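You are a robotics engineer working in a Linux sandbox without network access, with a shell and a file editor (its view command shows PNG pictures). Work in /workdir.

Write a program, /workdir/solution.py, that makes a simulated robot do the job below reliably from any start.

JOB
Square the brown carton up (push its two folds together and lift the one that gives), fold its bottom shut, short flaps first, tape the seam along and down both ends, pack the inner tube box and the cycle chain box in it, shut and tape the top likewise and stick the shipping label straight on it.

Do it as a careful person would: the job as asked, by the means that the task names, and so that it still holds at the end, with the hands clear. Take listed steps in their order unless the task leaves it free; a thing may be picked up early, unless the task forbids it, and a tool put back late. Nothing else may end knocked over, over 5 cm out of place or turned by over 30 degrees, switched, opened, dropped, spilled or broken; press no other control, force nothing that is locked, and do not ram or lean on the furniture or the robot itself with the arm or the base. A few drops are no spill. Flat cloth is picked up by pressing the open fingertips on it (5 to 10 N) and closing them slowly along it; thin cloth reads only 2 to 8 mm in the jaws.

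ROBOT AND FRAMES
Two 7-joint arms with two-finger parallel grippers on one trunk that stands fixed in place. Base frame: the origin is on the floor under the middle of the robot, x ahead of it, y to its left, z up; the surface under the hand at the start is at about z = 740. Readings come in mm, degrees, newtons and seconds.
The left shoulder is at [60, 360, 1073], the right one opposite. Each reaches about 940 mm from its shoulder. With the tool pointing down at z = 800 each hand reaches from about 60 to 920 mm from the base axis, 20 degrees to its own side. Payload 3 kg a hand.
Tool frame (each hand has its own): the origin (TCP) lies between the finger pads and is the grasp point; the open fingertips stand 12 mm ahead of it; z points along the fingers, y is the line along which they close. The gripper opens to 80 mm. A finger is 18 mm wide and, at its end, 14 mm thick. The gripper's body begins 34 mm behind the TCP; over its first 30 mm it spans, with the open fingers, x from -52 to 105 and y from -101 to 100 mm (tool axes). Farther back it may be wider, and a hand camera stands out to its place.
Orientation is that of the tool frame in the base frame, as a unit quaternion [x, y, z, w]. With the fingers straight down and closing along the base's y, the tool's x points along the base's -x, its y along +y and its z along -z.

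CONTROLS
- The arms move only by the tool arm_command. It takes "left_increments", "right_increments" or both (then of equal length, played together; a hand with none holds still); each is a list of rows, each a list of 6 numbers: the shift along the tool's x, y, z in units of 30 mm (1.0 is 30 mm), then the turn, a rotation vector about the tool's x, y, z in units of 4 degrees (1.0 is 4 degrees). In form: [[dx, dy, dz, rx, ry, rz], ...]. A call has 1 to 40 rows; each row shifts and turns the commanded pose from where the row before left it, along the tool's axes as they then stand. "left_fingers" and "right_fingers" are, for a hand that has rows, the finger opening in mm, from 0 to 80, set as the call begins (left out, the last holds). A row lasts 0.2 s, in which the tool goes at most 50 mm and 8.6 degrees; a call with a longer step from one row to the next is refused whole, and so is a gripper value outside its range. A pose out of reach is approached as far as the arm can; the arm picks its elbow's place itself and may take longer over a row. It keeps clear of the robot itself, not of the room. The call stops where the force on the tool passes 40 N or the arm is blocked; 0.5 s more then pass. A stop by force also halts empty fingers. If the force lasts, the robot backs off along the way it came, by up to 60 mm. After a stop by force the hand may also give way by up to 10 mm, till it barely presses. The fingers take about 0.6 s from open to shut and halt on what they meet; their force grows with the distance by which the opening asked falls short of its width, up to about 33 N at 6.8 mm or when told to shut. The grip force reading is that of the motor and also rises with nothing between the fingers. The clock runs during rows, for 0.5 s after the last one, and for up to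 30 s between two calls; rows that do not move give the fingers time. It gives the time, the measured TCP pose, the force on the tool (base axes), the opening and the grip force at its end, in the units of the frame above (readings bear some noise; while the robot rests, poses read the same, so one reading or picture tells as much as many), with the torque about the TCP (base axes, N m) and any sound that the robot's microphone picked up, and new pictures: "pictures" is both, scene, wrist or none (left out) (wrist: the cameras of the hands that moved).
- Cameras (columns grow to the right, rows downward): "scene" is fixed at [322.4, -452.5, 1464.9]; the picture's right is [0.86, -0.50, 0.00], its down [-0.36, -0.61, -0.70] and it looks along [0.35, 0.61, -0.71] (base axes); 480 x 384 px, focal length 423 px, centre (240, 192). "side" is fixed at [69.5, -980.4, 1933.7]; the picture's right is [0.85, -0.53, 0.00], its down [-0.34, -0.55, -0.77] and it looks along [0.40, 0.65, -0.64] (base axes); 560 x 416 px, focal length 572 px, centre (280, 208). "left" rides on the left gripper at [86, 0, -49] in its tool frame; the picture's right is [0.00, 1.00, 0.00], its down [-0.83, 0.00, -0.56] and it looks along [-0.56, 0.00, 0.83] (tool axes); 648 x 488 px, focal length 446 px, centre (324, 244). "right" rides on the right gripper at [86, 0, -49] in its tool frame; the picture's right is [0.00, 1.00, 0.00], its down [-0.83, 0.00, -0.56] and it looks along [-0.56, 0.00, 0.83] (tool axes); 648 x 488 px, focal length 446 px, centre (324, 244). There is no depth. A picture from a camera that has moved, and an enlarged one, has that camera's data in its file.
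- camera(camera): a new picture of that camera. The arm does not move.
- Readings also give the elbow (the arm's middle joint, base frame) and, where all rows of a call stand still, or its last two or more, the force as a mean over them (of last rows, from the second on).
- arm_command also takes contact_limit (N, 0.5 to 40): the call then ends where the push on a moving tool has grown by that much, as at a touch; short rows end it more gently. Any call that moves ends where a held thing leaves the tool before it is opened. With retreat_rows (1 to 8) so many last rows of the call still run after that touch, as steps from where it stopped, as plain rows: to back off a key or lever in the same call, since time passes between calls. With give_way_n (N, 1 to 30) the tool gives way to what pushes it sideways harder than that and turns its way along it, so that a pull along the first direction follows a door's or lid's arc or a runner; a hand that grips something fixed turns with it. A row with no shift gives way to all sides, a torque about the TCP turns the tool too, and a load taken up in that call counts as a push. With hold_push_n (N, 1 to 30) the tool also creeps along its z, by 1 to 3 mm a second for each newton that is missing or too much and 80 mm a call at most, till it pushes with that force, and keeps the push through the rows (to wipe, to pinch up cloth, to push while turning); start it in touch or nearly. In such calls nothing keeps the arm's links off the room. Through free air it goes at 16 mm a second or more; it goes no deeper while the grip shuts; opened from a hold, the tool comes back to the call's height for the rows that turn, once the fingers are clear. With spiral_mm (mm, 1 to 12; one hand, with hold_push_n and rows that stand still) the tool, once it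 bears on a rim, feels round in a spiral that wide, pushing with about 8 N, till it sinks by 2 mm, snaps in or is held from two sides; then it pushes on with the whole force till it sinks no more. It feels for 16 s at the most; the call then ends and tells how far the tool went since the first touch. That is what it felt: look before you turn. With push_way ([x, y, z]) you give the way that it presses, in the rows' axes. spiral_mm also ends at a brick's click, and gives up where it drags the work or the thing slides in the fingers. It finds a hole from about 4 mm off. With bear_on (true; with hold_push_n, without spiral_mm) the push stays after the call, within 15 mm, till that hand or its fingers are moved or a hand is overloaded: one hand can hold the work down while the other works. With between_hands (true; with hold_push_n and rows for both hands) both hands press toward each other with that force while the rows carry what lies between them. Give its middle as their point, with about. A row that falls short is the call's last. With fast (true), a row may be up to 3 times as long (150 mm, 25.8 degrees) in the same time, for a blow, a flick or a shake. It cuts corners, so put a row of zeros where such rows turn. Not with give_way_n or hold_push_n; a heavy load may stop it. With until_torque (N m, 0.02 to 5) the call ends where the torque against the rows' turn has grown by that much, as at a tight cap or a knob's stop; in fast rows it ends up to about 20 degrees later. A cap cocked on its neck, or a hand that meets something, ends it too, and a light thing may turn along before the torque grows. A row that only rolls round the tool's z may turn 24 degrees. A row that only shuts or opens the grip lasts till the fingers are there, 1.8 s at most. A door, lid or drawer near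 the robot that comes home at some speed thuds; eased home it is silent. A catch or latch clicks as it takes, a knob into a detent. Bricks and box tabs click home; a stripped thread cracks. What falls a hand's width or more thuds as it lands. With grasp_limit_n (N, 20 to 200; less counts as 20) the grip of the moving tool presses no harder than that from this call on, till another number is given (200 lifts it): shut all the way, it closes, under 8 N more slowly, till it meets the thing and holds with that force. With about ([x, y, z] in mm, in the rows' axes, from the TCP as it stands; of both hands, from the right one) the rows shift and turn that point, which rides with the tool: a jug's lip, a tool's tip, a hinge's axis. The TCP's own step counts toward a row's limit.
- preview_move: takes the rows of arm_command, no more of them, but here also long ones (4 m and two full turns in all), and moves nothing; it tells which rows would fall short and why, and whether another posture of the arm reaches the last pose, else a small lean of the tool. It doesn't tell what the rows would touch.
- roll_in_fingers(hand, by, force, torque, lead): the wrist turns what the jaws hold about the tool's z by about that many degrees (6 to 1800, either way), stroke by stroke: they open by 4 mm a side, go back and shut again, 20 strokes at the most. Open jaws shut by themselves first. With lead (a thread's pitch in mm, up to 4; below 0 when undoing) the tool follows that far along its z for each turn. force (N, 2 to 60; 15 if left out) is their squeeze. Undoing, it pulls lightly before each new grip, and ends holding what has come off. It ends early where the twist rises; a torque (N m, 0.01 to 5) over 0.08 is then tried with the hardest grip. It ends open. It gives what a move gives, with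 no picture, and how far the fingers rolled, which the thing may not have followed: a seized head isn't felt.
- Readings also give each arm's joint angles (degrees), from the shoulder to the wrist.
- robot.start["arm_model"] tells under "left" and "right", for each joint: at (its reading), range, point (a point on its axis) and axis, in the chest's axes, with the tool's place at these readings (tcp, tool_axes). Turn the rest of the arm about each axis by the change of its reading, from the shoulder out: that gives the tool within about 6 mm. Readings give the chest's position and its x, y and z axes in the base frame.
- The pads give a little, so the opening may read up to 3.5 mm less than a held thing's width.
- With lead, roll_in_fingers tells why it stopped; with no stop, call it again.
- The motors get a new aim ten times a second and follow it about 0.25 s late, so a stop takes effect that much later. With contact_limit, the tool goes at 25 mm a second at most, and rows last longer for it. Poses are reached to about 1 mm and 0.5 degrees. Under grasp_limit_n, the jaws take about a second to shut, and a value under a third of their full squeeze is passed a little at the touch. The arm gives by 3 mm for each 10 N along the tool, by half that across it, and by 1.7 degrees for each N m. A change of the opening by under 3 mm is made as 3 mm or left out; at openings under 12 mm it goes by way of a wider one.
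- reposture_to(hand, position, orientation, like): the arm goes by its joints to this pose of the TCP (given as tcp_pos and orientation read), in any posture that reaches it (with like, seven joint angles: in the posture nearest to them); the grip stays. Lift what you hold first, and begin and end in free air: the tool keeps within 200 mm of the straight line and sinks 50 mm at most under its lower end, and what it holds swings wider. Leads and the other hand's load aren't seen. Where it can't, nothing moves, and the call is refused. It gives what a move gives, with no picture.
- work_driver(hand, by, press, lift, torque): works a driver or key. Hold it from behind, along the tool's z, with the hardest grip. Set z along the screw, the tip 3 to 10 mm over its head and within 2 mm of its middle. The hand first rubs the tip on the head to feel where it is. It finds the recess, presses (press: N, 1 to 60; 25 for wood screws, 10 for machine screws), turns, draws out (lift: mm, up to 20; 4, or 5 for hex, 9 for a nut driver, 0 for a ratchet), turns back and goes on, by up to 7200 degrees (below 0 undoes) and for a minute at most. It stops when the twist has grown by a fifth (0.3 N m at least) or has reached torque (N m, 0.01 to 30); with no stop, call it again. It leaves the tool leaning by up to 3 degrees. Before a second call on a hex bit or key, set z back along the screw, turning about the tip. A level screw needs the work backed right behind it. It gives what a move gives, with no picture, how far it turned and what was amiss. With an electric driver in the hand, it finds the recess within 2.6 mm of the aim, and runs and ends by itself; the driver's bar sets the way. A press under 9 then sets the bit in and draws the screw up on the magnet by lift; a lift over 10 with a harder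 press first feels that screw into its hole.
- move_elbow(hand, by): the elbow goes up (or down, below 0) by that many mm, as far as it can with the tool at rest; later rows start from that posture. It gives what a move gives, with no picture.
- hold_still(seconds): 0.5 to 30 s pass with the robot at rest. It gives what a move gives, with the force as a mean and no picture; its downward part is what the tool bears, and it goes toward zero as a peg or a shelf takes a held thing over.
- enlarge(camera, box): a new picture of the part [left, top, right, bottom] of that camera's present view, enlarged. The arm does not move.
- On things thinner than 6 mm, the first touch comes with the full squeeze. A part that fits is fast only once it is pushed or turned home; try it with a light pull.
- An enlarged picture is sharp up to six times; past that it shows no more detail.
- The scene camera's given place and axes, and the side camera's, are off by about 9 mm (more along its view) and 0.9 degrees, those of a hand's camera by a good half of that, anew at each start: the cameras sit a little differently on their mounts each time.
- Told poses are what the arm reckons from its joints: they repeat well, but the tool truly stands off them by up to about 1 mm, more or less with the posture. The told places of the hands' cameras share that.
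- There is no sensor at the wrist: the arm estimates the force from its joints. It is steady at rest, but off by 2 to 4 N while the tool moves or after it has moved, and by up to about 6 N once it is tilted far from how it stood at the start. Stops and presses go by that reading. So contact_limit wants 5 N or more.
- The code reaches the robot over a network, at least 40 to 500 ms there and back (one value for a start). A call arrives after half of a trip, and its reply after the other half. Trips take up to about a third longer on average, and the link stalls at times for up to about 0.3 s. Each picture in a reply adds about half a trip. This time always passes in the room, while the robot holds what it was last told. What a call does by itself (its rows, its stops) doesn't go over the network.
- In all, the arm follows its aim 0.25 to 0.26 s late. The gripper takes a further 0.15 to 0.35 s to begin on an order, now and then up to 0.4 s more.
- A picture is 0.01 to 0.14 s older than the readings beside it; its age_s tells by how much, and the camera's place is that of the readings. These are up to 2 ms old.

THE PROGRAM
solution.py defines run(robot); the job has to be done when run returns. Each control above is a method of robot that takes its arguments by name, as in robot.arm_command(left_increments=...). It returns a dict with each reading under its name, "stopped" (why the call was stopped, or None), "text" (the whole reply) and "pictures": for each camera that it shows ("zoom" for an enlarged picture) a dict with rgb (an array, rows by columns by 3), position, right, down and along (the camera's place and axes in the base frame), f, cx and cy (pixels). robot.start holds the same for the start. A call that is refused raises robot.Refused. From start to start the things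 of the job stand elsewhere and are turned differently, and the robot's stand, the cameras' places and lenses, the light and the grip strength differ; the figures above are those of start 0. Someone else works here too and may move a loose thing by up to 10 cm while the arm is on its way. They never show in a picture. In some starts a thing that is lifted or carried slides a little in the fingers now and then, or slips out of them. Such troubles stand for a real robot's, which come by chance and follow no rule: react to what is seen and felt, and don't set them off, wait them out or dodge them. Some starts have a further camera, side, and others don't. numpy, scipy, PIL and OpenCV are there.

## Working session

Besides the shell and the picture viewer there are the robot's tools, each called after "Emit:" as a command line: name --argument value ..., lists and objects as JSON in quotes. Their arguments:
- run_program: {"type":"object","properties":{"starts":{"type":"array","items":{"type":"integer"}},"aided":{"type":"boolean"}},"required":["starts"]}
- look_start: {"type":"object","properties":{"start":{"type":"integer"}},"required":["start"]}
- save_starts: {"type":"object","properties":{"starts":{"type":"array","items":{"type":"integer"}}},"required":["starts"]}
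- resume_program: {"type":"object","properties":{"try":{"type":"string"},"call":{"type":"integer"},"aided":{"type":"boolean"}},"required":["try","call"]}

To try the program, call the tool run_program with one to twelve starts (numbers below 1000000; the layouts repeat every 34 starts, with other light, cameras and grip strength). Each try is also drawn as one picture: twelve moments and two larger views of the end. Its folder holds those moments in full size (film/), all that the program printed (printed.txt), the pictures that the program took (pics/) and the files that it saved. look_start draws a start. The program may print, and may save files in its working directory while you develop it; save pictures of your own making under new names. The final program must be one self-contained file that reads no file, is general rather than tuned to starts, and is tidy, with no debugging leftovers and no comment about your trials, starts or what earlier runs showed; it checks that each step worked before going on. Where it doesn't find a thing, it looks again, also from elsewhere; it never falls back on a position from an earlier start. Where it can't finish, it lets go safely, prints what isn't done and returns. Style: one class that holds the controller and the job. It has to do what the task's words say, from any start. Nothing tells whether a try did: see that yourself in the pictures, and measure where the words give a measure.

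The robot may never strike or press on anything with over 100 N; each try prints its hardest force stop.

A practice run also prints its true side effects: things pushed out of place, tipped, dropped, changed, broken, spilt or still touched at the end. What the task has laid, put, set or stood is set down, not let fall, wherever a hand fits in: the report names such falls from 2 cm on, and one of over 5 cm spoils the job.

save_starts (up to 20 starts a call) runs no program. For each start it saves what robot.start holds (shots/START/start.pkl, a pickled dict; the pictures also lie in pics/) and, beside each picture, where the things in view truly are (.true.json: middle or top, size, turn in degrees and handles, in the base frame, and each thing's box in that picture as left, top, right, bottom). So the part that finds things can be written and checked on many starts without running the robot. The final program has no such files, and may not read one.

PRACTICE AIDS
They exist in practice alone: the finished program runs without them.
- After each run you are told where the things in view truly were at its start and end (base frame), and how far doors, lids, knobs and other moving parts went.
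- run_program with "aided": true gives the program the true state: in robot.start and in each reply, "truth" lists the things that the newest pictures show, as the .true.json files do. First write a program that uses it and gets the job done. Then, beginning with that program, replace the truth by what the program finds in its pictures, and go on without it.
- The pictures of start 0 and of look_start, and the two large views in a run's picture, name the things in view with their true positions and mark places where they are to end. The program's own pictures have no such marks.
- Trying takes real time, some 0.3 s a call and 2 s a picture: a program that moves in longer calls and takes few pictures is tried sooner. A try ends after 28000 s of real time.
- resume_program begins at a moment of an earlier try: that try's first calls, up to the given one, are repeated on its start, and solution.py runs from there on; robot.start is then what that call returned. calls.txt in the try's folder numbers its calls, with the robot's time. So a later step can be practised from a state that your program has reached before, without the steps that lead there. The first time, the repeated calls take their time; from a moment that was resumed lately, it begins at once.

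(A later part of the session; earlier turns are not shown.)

```bash
cd /workdir && cat src/5_job.py src/9_tail.py
```

```text
    # ------------------------------------------------------------------ choosing where to work

    def spots(self, yaws, half, support, spacing=40):
        """Poses within reach at which a rectangle is clear of other things and its support on the table."""
        poses = np.array([place(x, y, yaw) for x in np.arange(250, 800, spacing)
                          for y in np.arange(-500, 450, spacing) for yaw in yaws])
        short = 1 - self.inside_edge(poses, support)
        poses[:, :3, 3] += np.outer(np.where(short < spacing, np.maximum(short, 0), 0), self.edge[:3])
        reach = np.max([norm(poses[:, :2, 3] - arm["points"][0, :2]) for arm in self.arms.values()], 0)
        near = norm(poses[:, :3, 3] - self.bench) < 240
        poses = poses[near & (reach < 880) & (self.inside_edge(poses, support) > 0)]
        return poses[self.clearance(poses, half) > 12]

    def inside_edge(self, poses, half):
        return (carried(poses, outline_points(half)) @ self.edge[:3] - self.edge[3]).min(-1)

    def clearance(self, poses, half):
        return self.gap(carried(poses, outline_points(half) + 20 * Z), 0, self.solids(("table", "carton")))

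    def best_spots(self, spots, tests, costs=0.0, keep=(24, 10, 6)):
        """The spots at which one of each test's scripts can be played best, the best first, and their scores."""
        scores, costs = np.full(len(spots), 20.0), costs + np.zeros(len(spots))
        if not len(spots):
            raise RuntimeError("there is no room on the table")
        for test, count in zip(tests, keep):
            scripts = [test(spot) for spot in spots]
            rated = iter(self.rate([script for options in scripts for script in options], ("carton",)))
            scores = np.minimum(scores, [max((next(rated)[0] for _ in options), default=-99) for options in scripts])
            order = np.argsort(costs - scores + 100 * (scores < 0))[:count]
            spots, scores, costs = spots[order], scores[order], costs[order]
        good = scores >= min(scores[0], max(scores[0] - 6, 2))
        return spots[good], scores[good]

    def far_left(self, spots):
        return np.maximum(0, norm(spots[:, :2, 3] - self.arms["left"]["points"][0, :2]) - 720) / 8

    def rim(self):
        return UPRIGHT if self.under else UPTURNED

    def closing_spots(self):
        raised, later = shift(self.rim() * Z), self.taping_spots()[:3]
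        return self.best_spots(self.spots((-15, 0, 15, 30), (90, 125), (85, 120)), [
            lambda spot: [placed(spot @ raised, self.short_flaps())],
            lambda spot: [placed(spot @ raised, self.long_flaps(*v)) for v in FOLDS],
            lambda spot: [script for _, script in self.turns(spot, later, self.rim())]], keep=(30, 16, 6))[0]

    def taping_spots(self):
        raised = shift((self.rim() + 6) * Z)
        spots = self.spots((55, 70, 85, 100, 115), (90, 125), (85, 120))
        self.load["right"] = GUN_BALLS
        spots, scores = self.best_spots(spots, [
            lambda spot: [[step for step in placed(spot @ raised, self.taping(*HOLDS[0])) if "left" not in step]],
            lambda spot: [placed(spot @ raised, self.taping(*hold)) for hold in HOLDS]],
            self.far_left(spots), keep=(40, 10))
        self.load["right"] = NO_BALLS
        return spots if self.under else self.laying_spots(spots, -scores)

    def laying_spots(self, spots, costs=0.0):
        return self.best_spots(spots, [lambda spot: [
            script for end in self.ends_near(spot)[:6] for _, script in self.lay_downs(spot, end)]], costs)[0]

    def ends_near(self, start):
        spots = self.spots((70, 90, 110), (90, 100), (85, 92), 40)
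        return spots[np.argsort([distance(spot, start) for spot in spots])]

    def lay_downs(self, start, spot):
        return [self.laying_down(start, spot, roll) for roll in (-60, -45, -30)]

    def stand_ups(self, pose, attitude, shear, flaps, spots):
        """Ways to take the open carton by a long flap and stand it on one of the spots."""
        parts, lying = carried(pose, carton_parts(attitude, self.under, shear, *flaps)), pose @ ATTITUDES[attitude]
        lying[:3, 3] = parts[:4].mean((0, 1)) - lying[:3, 2] * (self.rim() - 42)
        parts, options = carried(inverse(lying), parts), []
        for spot, hand, flap, way, slant, turn in itertools.product(spots, HANDS, parts[4:6], (Y, -Y), (0, 22), (0, 180)):
            grasp, standing = lean(flap.mean(0) + 25 * Z, way, slant), spot @ spin(Z, turn)
            if (lying[:3, :3] @ grasp[:3, 2])[2] < 0.1 and np.trace(lying[:3, :3].T @ standing[:3, :3]) > -0.5:
                options.append((standing, self.standing_up(hand, lying, standing, grasp, parts.reshape(-1, 3))))
        return options

    def turns(self, start, spots, rim):
        return [(spot, self.turning(start, spot @ spin(Z, turn), rim, vec(side, 1, 0), slant))
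                for spot in spots for turn, side, slant in ((0, 1, 0), (180, -1, 0), (0, 1, 20))]

    def playable(self, scripts, load=NO_BALLS):
        self.load["right"] = load
        rated = self.rate(scripts, ("carton",))
        self.load["right"] = NO_BALLS
        return max(score for score, _ in rated) > 0

    # ------------------------------------------------------------------ the job

    def slide_flat(self, start, goals):
        """One stroke that slides the flat carton toward one of the goals, around other things."""
        to_middle, half, inward, strokes = shift(FLAT / 2 * X), (FLAT / 2, 121), self.edge[:3], {}
        for goal, share, back, aside in itertools.product(goals, (1, 0.6, 0.3), (0, 50, 100), (0, -40, 40)):
            bulge = aside * np.cross(Z, inward) - back * inward
            way = np.array([shift(bulge * sind(180 * t)) @ between(start, goal, t)
                            for t in np.linspace(0, share, 9)])
            clear = self.clearance(way, half)
            cost = (20 * (1 - share) + distance(start, goal) / 60 + norm(bulge) / 40
                    + max(0, min(clear[0], 8) - clear.min()))
            if self.inside_edge(way, (0, 0)).min() > 45:
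                strokes.setdefault(share, []).append((cost, way @ inverse(to_middle)))
        options = []
        for cost, way in (s for group in strokes.values() for s in sorted(group, key=lambda s: s[0])[:8]):
            for near, far in ((35, 335), (35, 250), (120, 335)):
                if min(self.inside_edge(way @ shift(x * X), (0, 0)).min() for x in (near, far)) > 20:
                    options += [(cost - (far - near) / 40, list(way), dict(zip(hands, (near, far))), slant)
                                for hands in (HANDS, HANDS[::-1]) for slant in (0, 30)]
        for goal, hand in itertools.product(goals, HANDS):
            way = np.array([shift(t * (goal - start)[:3, 3]) @ start for t in (0, 0.5, 1)])
            clear = self.clearance(way, half)
            options.append((max(0, min(clear[0], 8) - clear.min()) + distance(start, goal) / 60
                            + 30 * abs(wrap(heading(goal) - heading(start))) * 3 / distance(start, goal),
                            list(way @ inverse(to_middle)), {hand: 220}, 0))
        costs, ways, spots, slants = zip(*options)
        chosen = self.work("slide the carton", "carton", list(map(self.sliding, ways, spots, slants)), np.array(costs))
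        self.expect(ways[chosen][-1] @ to_middle)

    def square_up(self):
        """Square the carton where it lies, or else slide it toward a place with room for that."""
        middle = self.at["carton"] @ shift((FLAT / 2 - 110 - 75 * cosd(self.shear)) * X)
        to_fold, to_squared = shift(-FLAT / 2 * X), shift((264 - FLAT / 2) * X)
        later = self.closing_spots()[:2]
        tests = [lambda spot: [placed(spot @ to_fold, self.squaring())],
                 lambda spot: [script for _, script in self.stand_ups(spot @ to_squared, self.attitude, 80, self.flaps, later)]]
        score = self.best_spots(middle[None], tests)[1][0] if self.inside_edge(middle, (FLAT / 2 + 10, 52)) > 0 else -99
        if self.shear < 15 and score < 9 - self.tries:
            goals = self.spots(np.arange(-160, -55, 12), (FLAT / 2 + 15, 121), (FLAT / 2 + 15, 58), 24)
            goals, scores = self.best_spots(goals, tests, [distance(goal, middle) / 60 for goal in goals], (30, 4))
            if score < scores[0] - 3:
                return self.slide_flat(middle, goals)
        self.work("square the carton", "carton", [placed(middle @ to_fold, self.squaring())])
        self.expect(middle @ to_squared, shear=80)

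    def stand_up(self):
        options = self.stand_ups(self.at["carton"], self.attitude, self.shear, self.flaps, self.closing_spots()[:5])
        self.carry("stand the carton up", options, "standing")

    def carry(self, what, options, attitude):
        ends, scripts = zip(*options)
        self.expect(ends[self.work(what, "carton", scripts)], attitude=attitude)

    def fold_short_flaps(self):
        script = placed(self.at["carton"] @ shift(self.rim() * Z), self.short_flaps())
        if not self.playable([script]):
            return self.stand_up()
        self.work("fold the short flaps", "carton", [script])
        self.shear, self.flaps = 90, np.r_[self.flaps[:2], 69, 69]

    def fold_long_flaps(self):
        scripts = [placed(self.at["carton"] @ shift(self.rim() * Z), self.long_flaps(hand, first, self.flaps[:2]))
                   for hand, first in FOLDS if first[0] * (self.flaps[0] - self.flaps[1]) > -15]
        if not self.playable(scripts):
            return self.stand_up()
        self.work("fold the long flaps", "carton", scripts)
        self.shear, self.flaps = 90, vec(53, 53, 80, 80)

    def tape(self):
        """Tape the seam, or else first turn the carton so that the gun can run along it."""
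        top = self.at["carton"] @ shift((self.rim() + 6) * Z)
        scripts = [placed(top, self.taping(*hold, tilt)) for tilt in (22, 30, 14) for hold in HOLDS]
        if not self.playable(scripts, GUN_BALLS):
            return self.carry("turn the carton", self.turns(self.at["carton"], self.taping_spots(), self.rim()), "standing")
        self.take_gun()
        try:
            self.work("tape the seam", "carton", scripts, np.add.outer([0, 1, 6], [0, 0.5, 1]).ravel(), ("left",))
            self.flaps, self.tape_laid = np.full(4, 90.0), True
        finally:
            if self.holds("right"):
                self.put_gun_down()

    def inspect_tape(self):
        """See from either end that tape runs along the seam and down: it is redder than card, or glares."""
        top, self.tape_laid = self.at["carton"] @ shift((self.rim() + 6) * Z), False
        if min(self.flaps[:2]) < 70:
            raise RuntimeError("the flaps stand open")
        for end in (top, top @ spin(Z, 180)):
            view, = self.look(carried(end, -90 * Y), 340, 1, (-5, -18), heading(end) + np.arange(55, 126, 14))
            for y, z in ((0, 0), (-35, 0), (-70, 0), (-98, 0), (-112, -14), (-112, -28)):
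                at = self.project(view, carried(end, patch((-56, y, z), (56, y, z), 4)))
                redder, glare = (np.median(across[11:18]) - np.median(np.r_[across[:4], across[-4:]]) for across in (
                    self.pixels(view["redness"], at), np.log(self.pixels(view["light"], at))))
                if redder + 2 * max(0, glare - 0.05) < 0.08 and (self.pixels(view["kinds"], at) != HIDDEN).all():
                    raise RuntimeError("a stretch of the seam or of an end is bare")
        self.flaps, self.taped = np.full(4, 90.0), True

    def take_gun(self):
        grasp = self.see("tape gun") @ GUN_GRASP
        self.work("take the tape gun", "tape gun", [[
            dict(right=[shift(110 * Z) @ grasp], fingers=dict(right=60)), dict(right=[grasp], step=12),
            dict(fingers=dict(right=0), rest=5, holds="right")]])
        if self.gun_place is None:
            self.gun_place = self.at["tape gun"]
        self.load["right"] = GUN_BALLS
        del self.things["tape gun"]
        self.play([dict(right=[shift(200 * Z) @ grasp], step=20, holds="right")])

    def put_gun_down(self):
        grasp = self.gun_place @ GUN_GRASP
        self.at["tape gun"] = self.gun_place
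        script = [dict(right=[shift(h * Z) @ grasp for h in (200, 20)], step=20, holds="right"),
                  dict(right=[grasp], step=4), dict(fingers=dict(right=50), rest=4),
                  dict(right=[shift(120 * Z) @ grasp], step=20)]
        self.prepare("put the tape gun back", [script], ignore=("table",))
        self.play(script)
        self.load["right"] = NO_BALLS
        self.mark("tape gun", self.gun_place)
        if self.in_place("tape gun", ["right"]):
            self.gun_place = None

    def return_gun(self):
        """Bring a gun that got out of the hand back to its place."""
        if not self.holds("right"):
            if distance(self.see("tape gun"), self.gun_place) < 30:
                self.gun_place = None
                return
            self.take_gun()
        self.put_gun_down()

    def turn_over(self):
        """Lay the carton, its bottom taped, on an end wall, from where it can be stood upright."""
        if not self.under:
            self.attitude, self.under, self.flaps, self.taped = "on its head", 90, np.zeros(4), False
        start, later = self.at["carton"], self.closing_spots()[:3]
        ends, scores = self.best_spots(self.ends_near(start)[:70], [
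            lambda end: [script for _, script in self.lay_downs(start, end)],
            lambda end: [script for _, script in self.stand_ups(
                self.lay_downs(start, end)[0][0], "on its end", 90, self.flaps, later)]], keep=(30, 4))
        if scores[0] > -1:
            return self.carry("lay the carton down", [o for end in ends for o in self.lay_downs(start, end)], "on its end")
        spots = self.laying_spots(self.spots((75, 100), (90, 125), (85, 120), 50))
        self.carry("shift the carton", self.turns(start, spots[:8], UPTURNED), "on its head")

    def packings(self, name, box):
        """Ways to take a box from the pose `box` into the carton's free half, each with its cost."""
        _, width, height = self.looks[name]["size"]
        carton, options = self.at["carton"], []
        taken = [carried(inverse(carton), self.at[other][:3, 3])[1] for other in GOODS if other not in self.to_pack]
        grasps = [(0, 4, 0), (0, 0, 0), (-22, 4, 0), (22, 4, 0), (0, 4, -20), (-22, 4, -20), (22, 4, -20)]
        for hand, turn, (along, depth, slant), half, side in itertools.product(
                HANDS, (0, 180), grasps, (0, 180), [-np.copysign(1, taken[0])] if taken else (1, -1)):
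            grasp = spin(Z, turn) @ lean(vec(along, 0, height - depth), X, slant)
            release = carton @ shift(vec(0, 37 * side, 134 + depth - height)) @ spin(Z, half) @ grasp
            if self.clear_of_carton(box @ grasp):
                options.append((abs(along) / 8 - slant / 4 - depth / 2, self.packing(hand, box @ grasp, release, width)))
        return options

    def clear_of_carton(self, tool):
        return self.gap(carried(tool, HAND_BALLS[:, :3]), HAND_BALLS[:, 3], self.things["carton"]) > 5

    def pack(self):
        """Put the next box into the carton, or else first drag it to where a hand can take it."""
        name = self.to_pack[0]
        if self.tries > 1 and self.seen_inside(name):
            return
        options = self.packings(name, self.see(name))
        if max([score for score, _ in self.rate([script for _, script in options], (name, "carton"))] + [-99]) < 0:
            return self.to_pack.reverse() if len(self.to_pack) > 1 and self.tries % 2 else self.drag(name)
        costs, scripts = zip(*options)
        self.work("pack the " + name, name, scripts, np.array(costs))
        if not self.seen_inside(name):
            raise RuntimeError("the %s is not seen in the carton" % name)

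    def seen_inside(self, name):
        """Look into the carton, and tick the box off if it is there."""
        carton, marks = self.at["carton"] @ shift(7 * Z), self.looks[name]["marks"][:1]
        pose, score = self.search(self.look(carried(carton, 60 * Z), 420, 1, (30, 24)), marks, carton, 70, 96)
        if score > 0 and (np.abs(carried(inverse(carton), pose[:3, 3])) < (60, 95, 1)).all():
            self.at[name] = pose
            del self.things[name]
            self.to_pack.remove(name)
        return name not in self.to_pack

    def drag(self, name):
        box, (length, width, height) = self.at[name], self.looks[name]["size"]
        half, others = (length / 2, width / 2), self.solids(("table", name))
        ways = np.array([[shift(part * reach * vec(cosd(a), sind(a), 0)) @ box for part in (0, 0.3, 0.6, 1)]
                         for a in range(0, 360, 30) for reach in (50, 90, 130)])
        gaps = self.gap(carried(ways, outline_points(half) + 20 * Z), 0, others)
        goals = ways[(gaps.min(1) > np.minimum(gaps[:, 0], 6) - 3) & (self.inside_edge(ways[:, -1], half) > 0), -1]
        del self.things[name]
        try:
            goals = self.best_spots(goals, [lambda goal: [script for _, script in self.packings(name, goal)]],
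                                    [distance(goal, box) / 20 for goal in goals], (4,))[0]
        finally:
            self.mark(name, box)
        tops = [shift(height * Z) @ spin(Z, a) for a in range(0, 360, 30)]
        options = [(goal, self.dragging(hand, box @ top, goal @ top, slant))
                   for goal, hand, top, slant in itertools.product(goals, HANDS, tops, (0, -25, 25))
                   if self.clear_of_carton(box @ top @ lean(0 * Z, X, slant))]
        goals, scripts = zip(*options)
        self.mark(name, goals[self.work("drag the " + name, name, scripts)])

    @staticmethod
    def label_spots(carton):
        """Where the label's frame may come to lie: along either half of the top, either way round."""
        return [carton @ spin(Z, turn) @ shift(vec(side, -20, UPRIGHT + 6 - 75))
                for turn in (0, 180) for side in (-33, 33)]

    def label_options(self, label, grips, carton):
        return [(hand, grip, placed(label, self.peeling(hand, grip)) + placed(spot, self.labelling(hand, grip)))
                for hand, grip in grips for spot in self.label_spots(carton)]

    def take_label(self):
        """Pinch the label off its feeder, or else first move the carton to where it can be laid on."""
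        label, carton = self.see("label"), self.at["carton"]
        grips = [(hand, shift((12.6 - 12.6 * cosd(aside) - 9.5 * sind(abs(aside))) * Z) @ spin(Z, roll) @ spin(Y, aside))
                 for aside in range(-60, 61, 15) for hand in HANDS for roll in (90, -90)]
        rated = self.rate([placed(label, self.peeling(*grip)) for grip in grips])
        grips = [grips[i] for i in np.argsort([-score for score, _ in rated])[:14]]
        hands, grasps, scripts = zip(*self.label_options(label, grips, carton))
        if max(score for score, _ in self.rate(scripts)) < 4 - 2 * self.tries:
            spots = self.best_spots(self.spots(range(30, 151, 20), (90, 125), (85, 120), 70), [
                lambda spot: [script for _, script in self.turns(carton, [spot], UPRIGHT)],
                lambda spot: [script for *_, script in self.label_options(label, grips[:6], spot)]], keep=(70, 4))[0]
            return self.carry("turn the carton", self.turns(carton, spots, UPRIGHT), "standing")
        chosen = self.prepare("take the label", scripts, np.array([6 * (1 - grasp[2, 2]) for grasp in grasps]))
        if not self.in_place("label", [hands[chosen]]):
            raise RuntimeError("the label is not where it was")
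        self.play(scripts[chosen][:4])
        self.busy, self.label_grip = {hands[chosen]}, grasps[chosen]
        self.play(scripts[chosen][4:6])

    def hover_label(self, hand):
        """Bring the label over the carton; gives its spot there and the rest of the script."""
        spots = self.label_spots(self.at["carton"])
        scripts = [placed(spot, self.labelling(hand, self.label_grip)) for spot in spots]
        direct = [[{hand: [self.aim[hand]]}] + script for script in scripts]
        try:
            chosen = self.prepare("carry the label over", direct, np.array([
                distance(self.aim[hand], script[0][hand][0]) / 40 for script in scripts]))
        except RuntimeError:
            self.busy = set()
            chosen = self.prepare("bring the label over", scripts)
        finally:
            self.busy = {hand}
        self.play(scripts[chosen][:1])
        return spots[chosen], scripts[chosen][1:]

    def see_twist(self, hand):
        """Take note of how the label has turned in the fingers."""
        pinch = self.tool(hand) @ inverse(self.label_grip) @ frame(np.zeros(3), X, Y)
        views = self.look(carried(pinch, 60 * Y), 380, 1)
        pose = self.search(views, [(scatter(hanging_label(28), 12), ("white",))], pinch, 0, 36)[0]
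        pose, _, share = self.fit(views, hanging_label, ("white",), pose, [28], [10])
        if share > 0.5:
            self.label_grip = spin(X, -heading(inverse(pinch) @ pose)) @ self.label_grip

    def stick_label(self):
        """Lay the label on the carton and let go of it, the other hand keeping it down if it gets there."""
        hand, = self.busy
        self.hover_label(hand)
        self.see_twist(hand)
        spot, script = self.hover_label(hand)
        if not self.in_place("carton", [hand]):
            raise RuntimeError("the carton is not where it was")
        self.play(script[:2])
        self.label_spot = spot
        try:
            holding = [pressing[:3] for pressing in self.pressings([OTHER[hand]])]
            holding = holding[self.prepare("hold the label down", holding)]
            self.play(holding)
        except RuntimeError:
            holding = []
        self.busy = set()
        self.play(script[2:] + [dict(step, step=20) for step in holding[:1]])

    def pressings(self, hands):
        return [placed(self.label_spot, self.pressing_label(hand, way, slant)) for hand in hands
                for way, slant in ((Y, 0), (-Y, 0), (Y, -25), (-Y, 25))]

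    def press_label(self):
        """Find the label on the carton, press it down all along and see that it lies straight."""
        self.find_label()
        scripts = self.pressings(HANDS)
        self.play(scripts[self.prepare("press the label down", scripts)])
        self.find_label()
        self.labelled = True
        if abs(wrap(heading(self.label_spot) - heading(self.at["carton"]), 180)) > 8:
            raise RuntimeError("the label is not straight")

    def find_label(self):
        looks, near, self.label_spot = LOOKS["label"], self.label_spot, None
        views = self.look(carried(near, 75 * Z), 400)
        pose, score = self.search(views, looks["marks"][:1], near, 112, 36)
        if score < 0.6:
            raise RuntimeError("the label is not seen on the carton")
        self.label_spot = self.fit(views, lambda: looks["outline"], looks["colours"], pose)[0]

    def work(self, what, thing, scripts, costs=0.0, eyes=HANDS):
        """Play the best of some scripts on a thing, if that is still in its place; gives its number."""
        chosen = self.prepare(what, scripts, costs, (thing, "carton"))
        if not self.in_place(thing, [hand for hand in eyes if hand in scripts[chosen][0]]):
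            raise RuntimeError("the %s is not where it was" % thing)
        self.play(scripts[chosen])
        return chosen

    def next_step(self):
        """What the job needs next, by how the carton was last seen."""
        side = "top" if self.under else "bottom"
        if self.gun_place is not None:
            return "putting the tape gun back", self.return_gun
        if self.attitude == "on its head" or (self.taped and not self.under):
            return "turning the carton over", self.turn_over
        if self.attitude != "standing":
            if abs(self.shear - 90) > 40:
                return "squaring the carton", self.square_up
            return "standing the carton up, %s uppermost" % side, self.stand_up
        if self.tape_laid:
            return "inspecting the %s's tape" % side, self.inspect_tape
        if self.under and self.to_pack:
            return "packing the " + self.to_pack[0], self.pack
        if min(self.flaps[2:]) < 40 and max(self.flaps[:2]) < 30:
            return "folding the %s's short flaps" % side, self.fold_short_flaps
        if min(self.flaps[:2]) < 30:
            return "folding the %s's long flaps" % side, self.fold_long_flaps
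        if not self.taped:
            return "taping the " + side, self.tape
        if self.label_spot is None:
            return ("sticking the label on", self.stick_label) if self.busy else ("taking the label", self.take_label)
        return None if self.labelled else ("pressing the label down", self.press_label)

    def run(self):
        tried, what = collections.Counter(), "finding the things"
        try:
            self.survey()
            while self.next_step():
                what, step = self.next_step()
                self.tries = tried[what] = tried[what] + 1
                if self.tries > 6:
                    raise RuntimeError("it failed again and again")
                try:
                    step()
                except (RuntimeError, self.robot.Refused) as trouble:
                    print("While %s, %s; looking again." % (what, trouble))
                if self.label_spot is None and self.load["right"] is NO_BALLS:
                    self.see_carton()
            print("The job is done.")
        except (RuntimeError, self.robot.Refused) as trouble:
            print("Not done: %s and what follows it (%s)." % (what, trouble))

def run(robot):
    CartonPacker(robot).run()
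```

```bash
cd /workdir && cat src/dev.py exp.py tools/build.py; cat tools/off.py
```

```text
# ======================= development harness =======================
import pickle, base64, time, traceback, zlib
np.set_printoptions(precision=1, suppress=True, linewidth=170)
import builtins, sys
LOG=None
def print(*a,**k):
    builtins.print(*a,**k,file=LOG or sys.stdout,flush=True)
    if LOG and a and str(a[0]).startswith(('While','Not done','The job','Trace','  File')): builtins.print(str(a[0])[:170])
def xyz(T): return '(%.0f,%.0f|%.1f)'%(*T[:2,3],heading(T))
class Counted:
    def __init__(s,r,n=0): s.r=r; s.n=n; s.start=r.start; s.Refused=r.Refused; s.truth={}; s.last=None; s.eat(r.start)
    def eat(s,a):
        for t in a.get('truth',[]): s.truth[t['name'].replace('brown carton ','').replace('brown carton','carton')]=dict(t,n=s.n)
    def __getattr__(s,k):
        def f(**kw):
            s.n+=1; a=getattr(s.r,k)(**kw)
            if a.get('pictures'): s.eat(a); s.last=a
            return a
        return f
TRUE={'tape gun':'red tape gun','label':'shipping label'}
class Dev(CartonPacker):
    verbose=1; stop_at=None; record=True
    def state(s): return {k:v for k,v in s.__dict__.items() if k not in('robot','reading','verbose','stop_at') and not callable(v)}
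    def save(s,tag):
        pickle.dump((s.robot.n,s.state(),s.robot.truth),open('ck_%s.pkl'%tag,'wb'))
    def show(s,tag=''):
        print(tag,'#%d'%s.robot.n,*['%s %s F%s o%.0f'%(h[0].upper(),np.round(s.tool(h)[:3,3]).astype(int),np.round(s.force(h)).astype(int),s.opening(h)) for h in HANDS])
    def move(s,**k):
        try: CartonPacker.move(s,**k)
        except RuntimeError: s.show('   !stop'); raise
        if s.verbose>1: s.show('   '+''.join('%s%s'%(h[0],np.round(s.aim[h][:3,3]-s.tool(h)[:3,3]).astype(int)) for h in HANDS if h in k))
    def note(s,reply):
        for l in reply['text'].splitlines():
            if l.startswith('heard'): print('(%s)'%' '.join('%s%d'%(w,l.count(w)) for w in ('rip','snap','thud','click','crack') if w in l) if s.verbose<3 else l,end='')
        return CartonPacker.note(s,reply)
    def force(s,h): return np.array(s.reading[h+'_contact_force'])
    def push(s,hand,force,way,before):
        def f():
            lever=np.cross(s.tool(hand)[:3,:3]@carried(inverse(GUN_GRASP),ROLLER),way)/1000
            if s.load[hand] is GUN_BALLS and abs(way[2])<.5: return np.subtract(before[hand+'_ft_torque'],s.reading[hand+'_ft_torque'])@lever/(lever@lever)
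            return (before[hand+'_contact_force']-s.force(hand))@way
        f0=f(); o=CartonPacker.push(s,hand,force,way,before); print('[%s %.1f>%.1f %+.0fmm o%+.1f]'%(hand[0],f0,f(),o[:3,3]@way,s.opening(hand)-before[hand+'_opening']),end=''); return o
    def pixels(s,image,at):
        r=CartonPacker.pixels(image,at)
        if at.shape==(29,2) and image is getattr(Dev,'red',None): print(' %.2f'%(np.median(r[11:18])-np.median(np.r_[r[:4],r[-4:]])),end='')
        return r
    def snap(s,hand):
        v=CartonPacker.snap(s,hand); v['n']=s.robot.n; Dev.red=v['redness']
        if s.record:
            p=s.robot.last['pictures'][hand]
            pickle.dump(dict(hand=hand,n=s.robot.n,pic={k:(cv2.imencode('.png',x)[1] if k=='rgb' else x) for k,x in p.items()},reading={k:x for k,x in s.reading.items() if k not in('pictures','text','truth')},truth=s.robot.last.get('truth'),state={k:x for k,x in s.state().items() if k not in('arms','random')}),open('view_%04d.pkl'%s.robot.n,'wb'))
        return v
    def prepare(s,what,scripts,costs=0.0,ignore=()):
        t=time.process_time(); rate=s.rate; got=[]
        def spy(*a,**k):
            r=rate(*a,**k); got.append(r); return r
        s.rate=spy
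        try: i=CartonPacker.prepare(s,what,scripts,costs,ignore)
        except RuntimeError: print('  FAILED',what,np.sort([x for x,_ in got[0]])[::-1][:5]); s.why(scripts[np.argmax([x for x,_ in got[0]])],ignore); raise
        finally: del s.rate
        if s.verbose: print('  %s: %d/%d score %.0f #%d'%(what,i,len(scripts),got[0][i][0],s.robot.n),end=' ')
        return i
    def why(s,script,ignore=('carton',)):
        line=timeline(script); best={}
        for h,w in line.items():
            held=np.vstack([s.hand_balls(h)]); c=carried(w,held[:,:3]); o=h+':'
            for k,pl in {**{k:[v] for k,v in s.room.items()},**s.things}.items():
                g=s.gap(c,held[:,3],pl)
                if k not in ignore and g.min()<25: o+=' %s %.0f@%d'%(k,g.min(),g.argmin())
            f=s.postures(h,[w],40,list(s.room)+list(s.things),(np.zeros((1,3)),vec(0)))[0]
            if f:
                sc,q=f[0]; a=s.arms[h]; m=np.minimum(q-a['low'],a['high']-q); m[:,3]=np.minimum(m[:,3],q[:,3]-35); k,j=np.unravel_index(m.argmin(),m.shape); g=s.own_gap(*s.balls(h,q))
                o+=' | arm %.0f q%d %.0f@%d/%d own %.0f@%d miss %.0f'%(sc,j+1,m.min(),k,len(w),g.min(),g.argmin(),norm(s.forward(h,q)[0][:,:3,3]-w[:,:3,3]).max()); best[h]=q
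            else: o+=' | no posture'
            print('   ',o)
        if len(best)==2:
            g=s.apart(*(s.balls(h,q) for h,q in best.items())); L=16; g[:,L:,L:]=99; print('    pair %.0f'%g.min(),np.unravel_index(g.argmin(),g.shape))
    def true_carton(s,n0):
        T={k:t for k,t in s.robot.truth.items() if t['n']>n0}
        if not T: return ''
        P=carried(s.at['carton'],s.carton()); C=P.mean(1); e=[]
        for k,t in T.items():
            if k=='carton' or k.endswith('wall'): d=t['centre']-C[:4]; e.append(d[norm(d).argmin()])
        return ' err %s'%np.mean(e,0) if e else '' , ' '.join('%s=%.0f'%(''.join(w[0] if w!='back' else 'K' for w in n.split()),t['now']) for n,t in sorted(T.items()) if 'now' in t and ('flap' not in n or 2<abs(t['now'])<88) and n not in ('back wall',))
    def find_carton(s,views,guesses,radius,turn):
        q=CartonPacker.find_carton(s,views,guesses,radius,turn)
        print('\n    C q%.2f'%q,s.attitude,xyz(s.at['carton']),'sh %.0f'%s.shear,np.round(s.flaps).astype(int),*s.true_carton(min(v['n'] for v in views)-1),'#%d'%s.robot.n); return q
    def find(s,name,views,near,radius,turn=180):
        ok=CartonPacker.find(s,name,views,near,radius,turn); t=s.robot.truth.get(TRUE.get(name,name))
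        if not ok: print('<%s?>'%name,end='')
        elif t: T=place(*t['centre'][:2],t['yaw']); print('<%s %s %.1f>'%(name[:5],(inverse(T)@s.at[name])[:2,3],wrap(heading(s.at[name])-heading(T),180 if name in GOODS else 360)),end='')
        return ok
    def fit(s,views,model,colours,pose,*a,**k):
        r=CartonPacker.fit(s,views,model,colours,pose,*a,**k)
        if model is hanging_label:
            h,=s.busy; D=inverse(s.tool(h)@inverse(s.label_grip)@frame(np.zeros(3),X,Y))@r[0]; print('\n    TWIST %.1f'%heading(D),D[:3,3],'sag',r[1],'share %.2f'%r[2],'#%d'%s.robot.n)
        return r
    def press_label(s):
        CartonPacker.press_label(s); t=s.robot.truth.get('shipping label'); print('LABEL %.1f'%wrap(heading(s.label_spot)-heading(s.at['carton']),180),carried(inverse(s.at['carton']),s.label_spot[:3,3]),t and t.get('yaw'))
    def edges(s,view,parts,colours,reach):
        r=CartonPacker.edges(s,view,parts,colours,reach)
        if reach==10: print('{%d/%d}'%(len(r[0][0]),r[1]),end='')
        return r
    def next_step(s):
        r=CartonPacker.next_step(s)
        if r and getattr(s,'told',None)!=s.robot.n:
            s.told=s.robot.n; s.save(s.robot.n); print('== %s #%d t%.0f cpu%.0f'%(r[0],s.robot.n,s.reading['clock'],time.process_time()))
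            if s.stop_at and s.stop_at in r[0]: raise KeyboardInterrupt
        return r
    def survey(s):
        if 'carton' not in s.at: CartonPacker.survey(s)
def run(robot):
    global LOG
    r=Counted(robot); LOG=None if globals().get('LOUD') else open('log.txt','w')
    if 'arm_model' not in r.start: r.start=dict(pickle.loads(zlib.decompress(base64.b64decode(START))),**r.start)
    if STATE:
        r.n,d,tr=pickle.loads(zlib.decompress(base64.b64decode(STATE))); r.truth=dict(tr,**r.truth)
        if 'left_tcp_pos' not in r.start: r.start=dict(r.start,**robot.hold_still(seconds=0.5)); r.n+=1
    b=Dev(r)
    if STATE: b.__dict__.update(d); b.told=None; b.load={h:GUN_BALLS if len(v) else NO_BALLS for h,v in b.load.items()}
    try: main(b)
    except KeyboardInterrupt: pass
    except Exception:
        print(''.join(traceback.format_exc().splitlines(True)[-9:])[-900:]); b.show(); print(b.reading['text'][-300:]); r.camera(camera='side')
def main(b):
    np.set_printoptions(precision=2)
    b.take_gun(); top=b.at['carton']@shift((b.rim()+6)*Z); tilt=10
    sc=placed(top,b.taping(70,25,tilt)); b.prepare('tape',[sc],0,('carton',)); b.play(sc[:3]); b.save('wall')
    def go(a,u,t,step=4):
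        b.move(step=step,turn=4,right=[top@b.gun_at(a,u,t)@GUN_GRASP]); T=b.tool('right')
        r=carried(inverse(top)@T@inverse(GUN_GRASP),ROLLER)
        print('%d %d %d'%(a,u,t),'at',np.round(r[1:],1),'F',np.round((top[:3,:3].T@b.force('right'))[1:],1),'Tz %.2f'%(T[:3,2]@b.reading['right_ft_torque']),'o',b.opening('right'),b.reading['right_finger_force'])
    for a in (-140,-132,-124,-120,-116,-112,-108,-104): go(a,-42,tilt)
    for u in (-30,-18,-8): go(-104,u,tilt)
    go(-127,0,tilt); go(-125,22,tilt); go(-104,26,10)
    for u in (18,12,8,4,0,-3): go(-104,u,10)
    go(-70,-3,10); b.play(sc[8:9])
    for a,t in ((-20,-10),(40,-30),(100,-45)): go(a,-1,t,7)
    b.play(sc[10:12]); go(108,20,-47); go(138,18,-52); go(138,-14,-52)
    for a in (130,122,118,114,110,106,102): go(a,-14,-52)
    for u in (-26,-38,-49): go(102,u,-52)
    for t in (-46,-40,-35): go(102,-49,t)
    go(150,-49,-35); go(150,90,-35); b.robot.camera(camera='left'); b.robot.camera(camera='scene')
#!/usr/bin/env python3
# build.py [RUN:TAG]  -> dev solution.py ;  build.py final
import sys,glob,pickle,zlib,base64,re
src=''.join(open(f).read() for f in sorted(glob.glob('/workdir/src/[0-9]*.py')))
if sys.argv[1:]==['final']: open('/workdir/solution.py','w').write(src); sys.exit()
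enc=lambda b:repr(base64.b64encode(zlib.compress(b)))
state='None'; s=9
if len(sys.argv)>1:
    r,tag=sys.argv[1].split(':'); d=sorted(glob.glob(f'/workdir/runs/{r}'+('' if '_' in r else '_*')))[0]; s=int(d.split('start')[1])%34
    b=open(glob.glob(f'{d}/**/ck_{tag}.pkl',recursive=True)[0],'rb').read(); state=enc(b); print('resume',d.split('/')[-1],'call',pickle.loads(b)[0])
st=pickle.load(open(f'/workdir/shots/{s}/start.pkl','rb'))
open('/workdir/solution.py','w').write(src+open('/workdir/src/dev.py').read()+'STATE=%s\nSTART=%s\n'%(state,enc(pickle.dumps({k:st[k] for k in('arm_model','chest position')})))+open('/workdir/exp.py').read())
# offline harness: recorded view_NNNN.pkl -> views
import sys,glob,os,pickle,time
os.environ['OMP_NUM_THREADS']=os.environ['OPENBLAS_NUM_THREADS']='1'
sys.path.insert(0,'/workdir/tools')
import lays
exec(''.join(open(f).read() for f in sorted(glob.glob('/workdir/src/[0-9]*.py')))+open('/workdir/src/dev.py').read())
class Rec:
    class Refused(Exception): pass
    def __init__(s,start): s.start=start; s.d=None; s.truth={}; s.n=0
    def hold_still(s,**k): return dict(s.d['reading'],text='')
    def camera(s,camera): return {'pictures':{camera:dict(s.d['pic'],rgb=cv2.imdecode(s.d['pic']['rgb'],1))}}
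def rundir(run): return sorted(glob.glob('/workdir/runs/%s*'%(run if '_' in str(run) else '%03d_'%int(run))))[0]
def numbers(run): return sorted(int(f[-8:-4]) for f in glob.glob(rundir(run)+'/view_*.pkl'))
def load(run,*ns):
    "packer in the state of the last of the pictures, and the views"
    d=rundir(run); r=Rec(lays.start(int(d.split('start')[1])%34)); b=Dev(r); b.record=False; V=[]
    for n in ns:
        r.d=pickle.load(open(d+'/view_%04d.pkl'%n,'rb')); r.n=n; b.__dict__.update({k:v for k,v in r.d['state'].items() if k!='record'})
        Counted.eat(r,dict(truth=r.d['truth'] or []))
        v=b.snap(r.d['hand']); v.update(rgb=cv2.imdecode(r.d['pic']['rgb'],1),truth=r.d['truth']); V.append(v)
    return b,V
PAL=np.array([[40,120,40],[230,230,230],[170,120,60],[255,140,0],[230,0,0],[0,60,255],[20,20,20],[120,0,120],[255,255,0],[0,255,255]],np.uint8)
def draw(b,v,parts=None,kinds=False):
    im=np.ascontiguousarray(PAL[v['kinds']] if kinds else v['rgb'].copy())
    for P in parts or []:
        for part in np.clip(b.project(v,P),-3000,3000).astype(np.float32): cv2.polylines(im,[np.round(16*cv2.convexHull(part)).astype(np.int32)],True,(0,255,255),1,cv2.LINE_AA,4)
    cv2.putText(im,str(v['n']),(4,22),0,0.8,(255,255,0),2)
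    return im
def carton(b): return [carried(b.at['carton'],b.carton())]
def sheet(ims,cols,w,out='/workdir/v/a.png'):
    ims=[cv2.resize(i,(w,int(i.shape[0]*w/i.shape[1])),interpolation=cv2.INTER_AREA) for i in ims]; ims+=[ims[0]*0]*(-len(ims)%cols)
    cv2.imwrite(out,np.vstack([np.hstack(ims[i:i+cols]) for i in range(0,len(ims),cols)])[...,::-1])
if __name__=='__main__':
    # off.py run cols width n n n ...   (k suffix = class map)
    ims=[]
    for a in sys.argv[4:]:
        b,V=load(sys.argv[1],int(a.rstrip('kp'))); ims.append(draw(b,V[0],None if 'p' in a or 'carton' not in b.at else carton(b)+[carried(b.at[k],getattr(b,'looks',LOOKS)[k]['outline']) for k in b.things if k in LOOKS and k!='leaflet'],'k' in a))
    sheet(ims,int(sys.argv[2]),int(sys.argv[3]))
```

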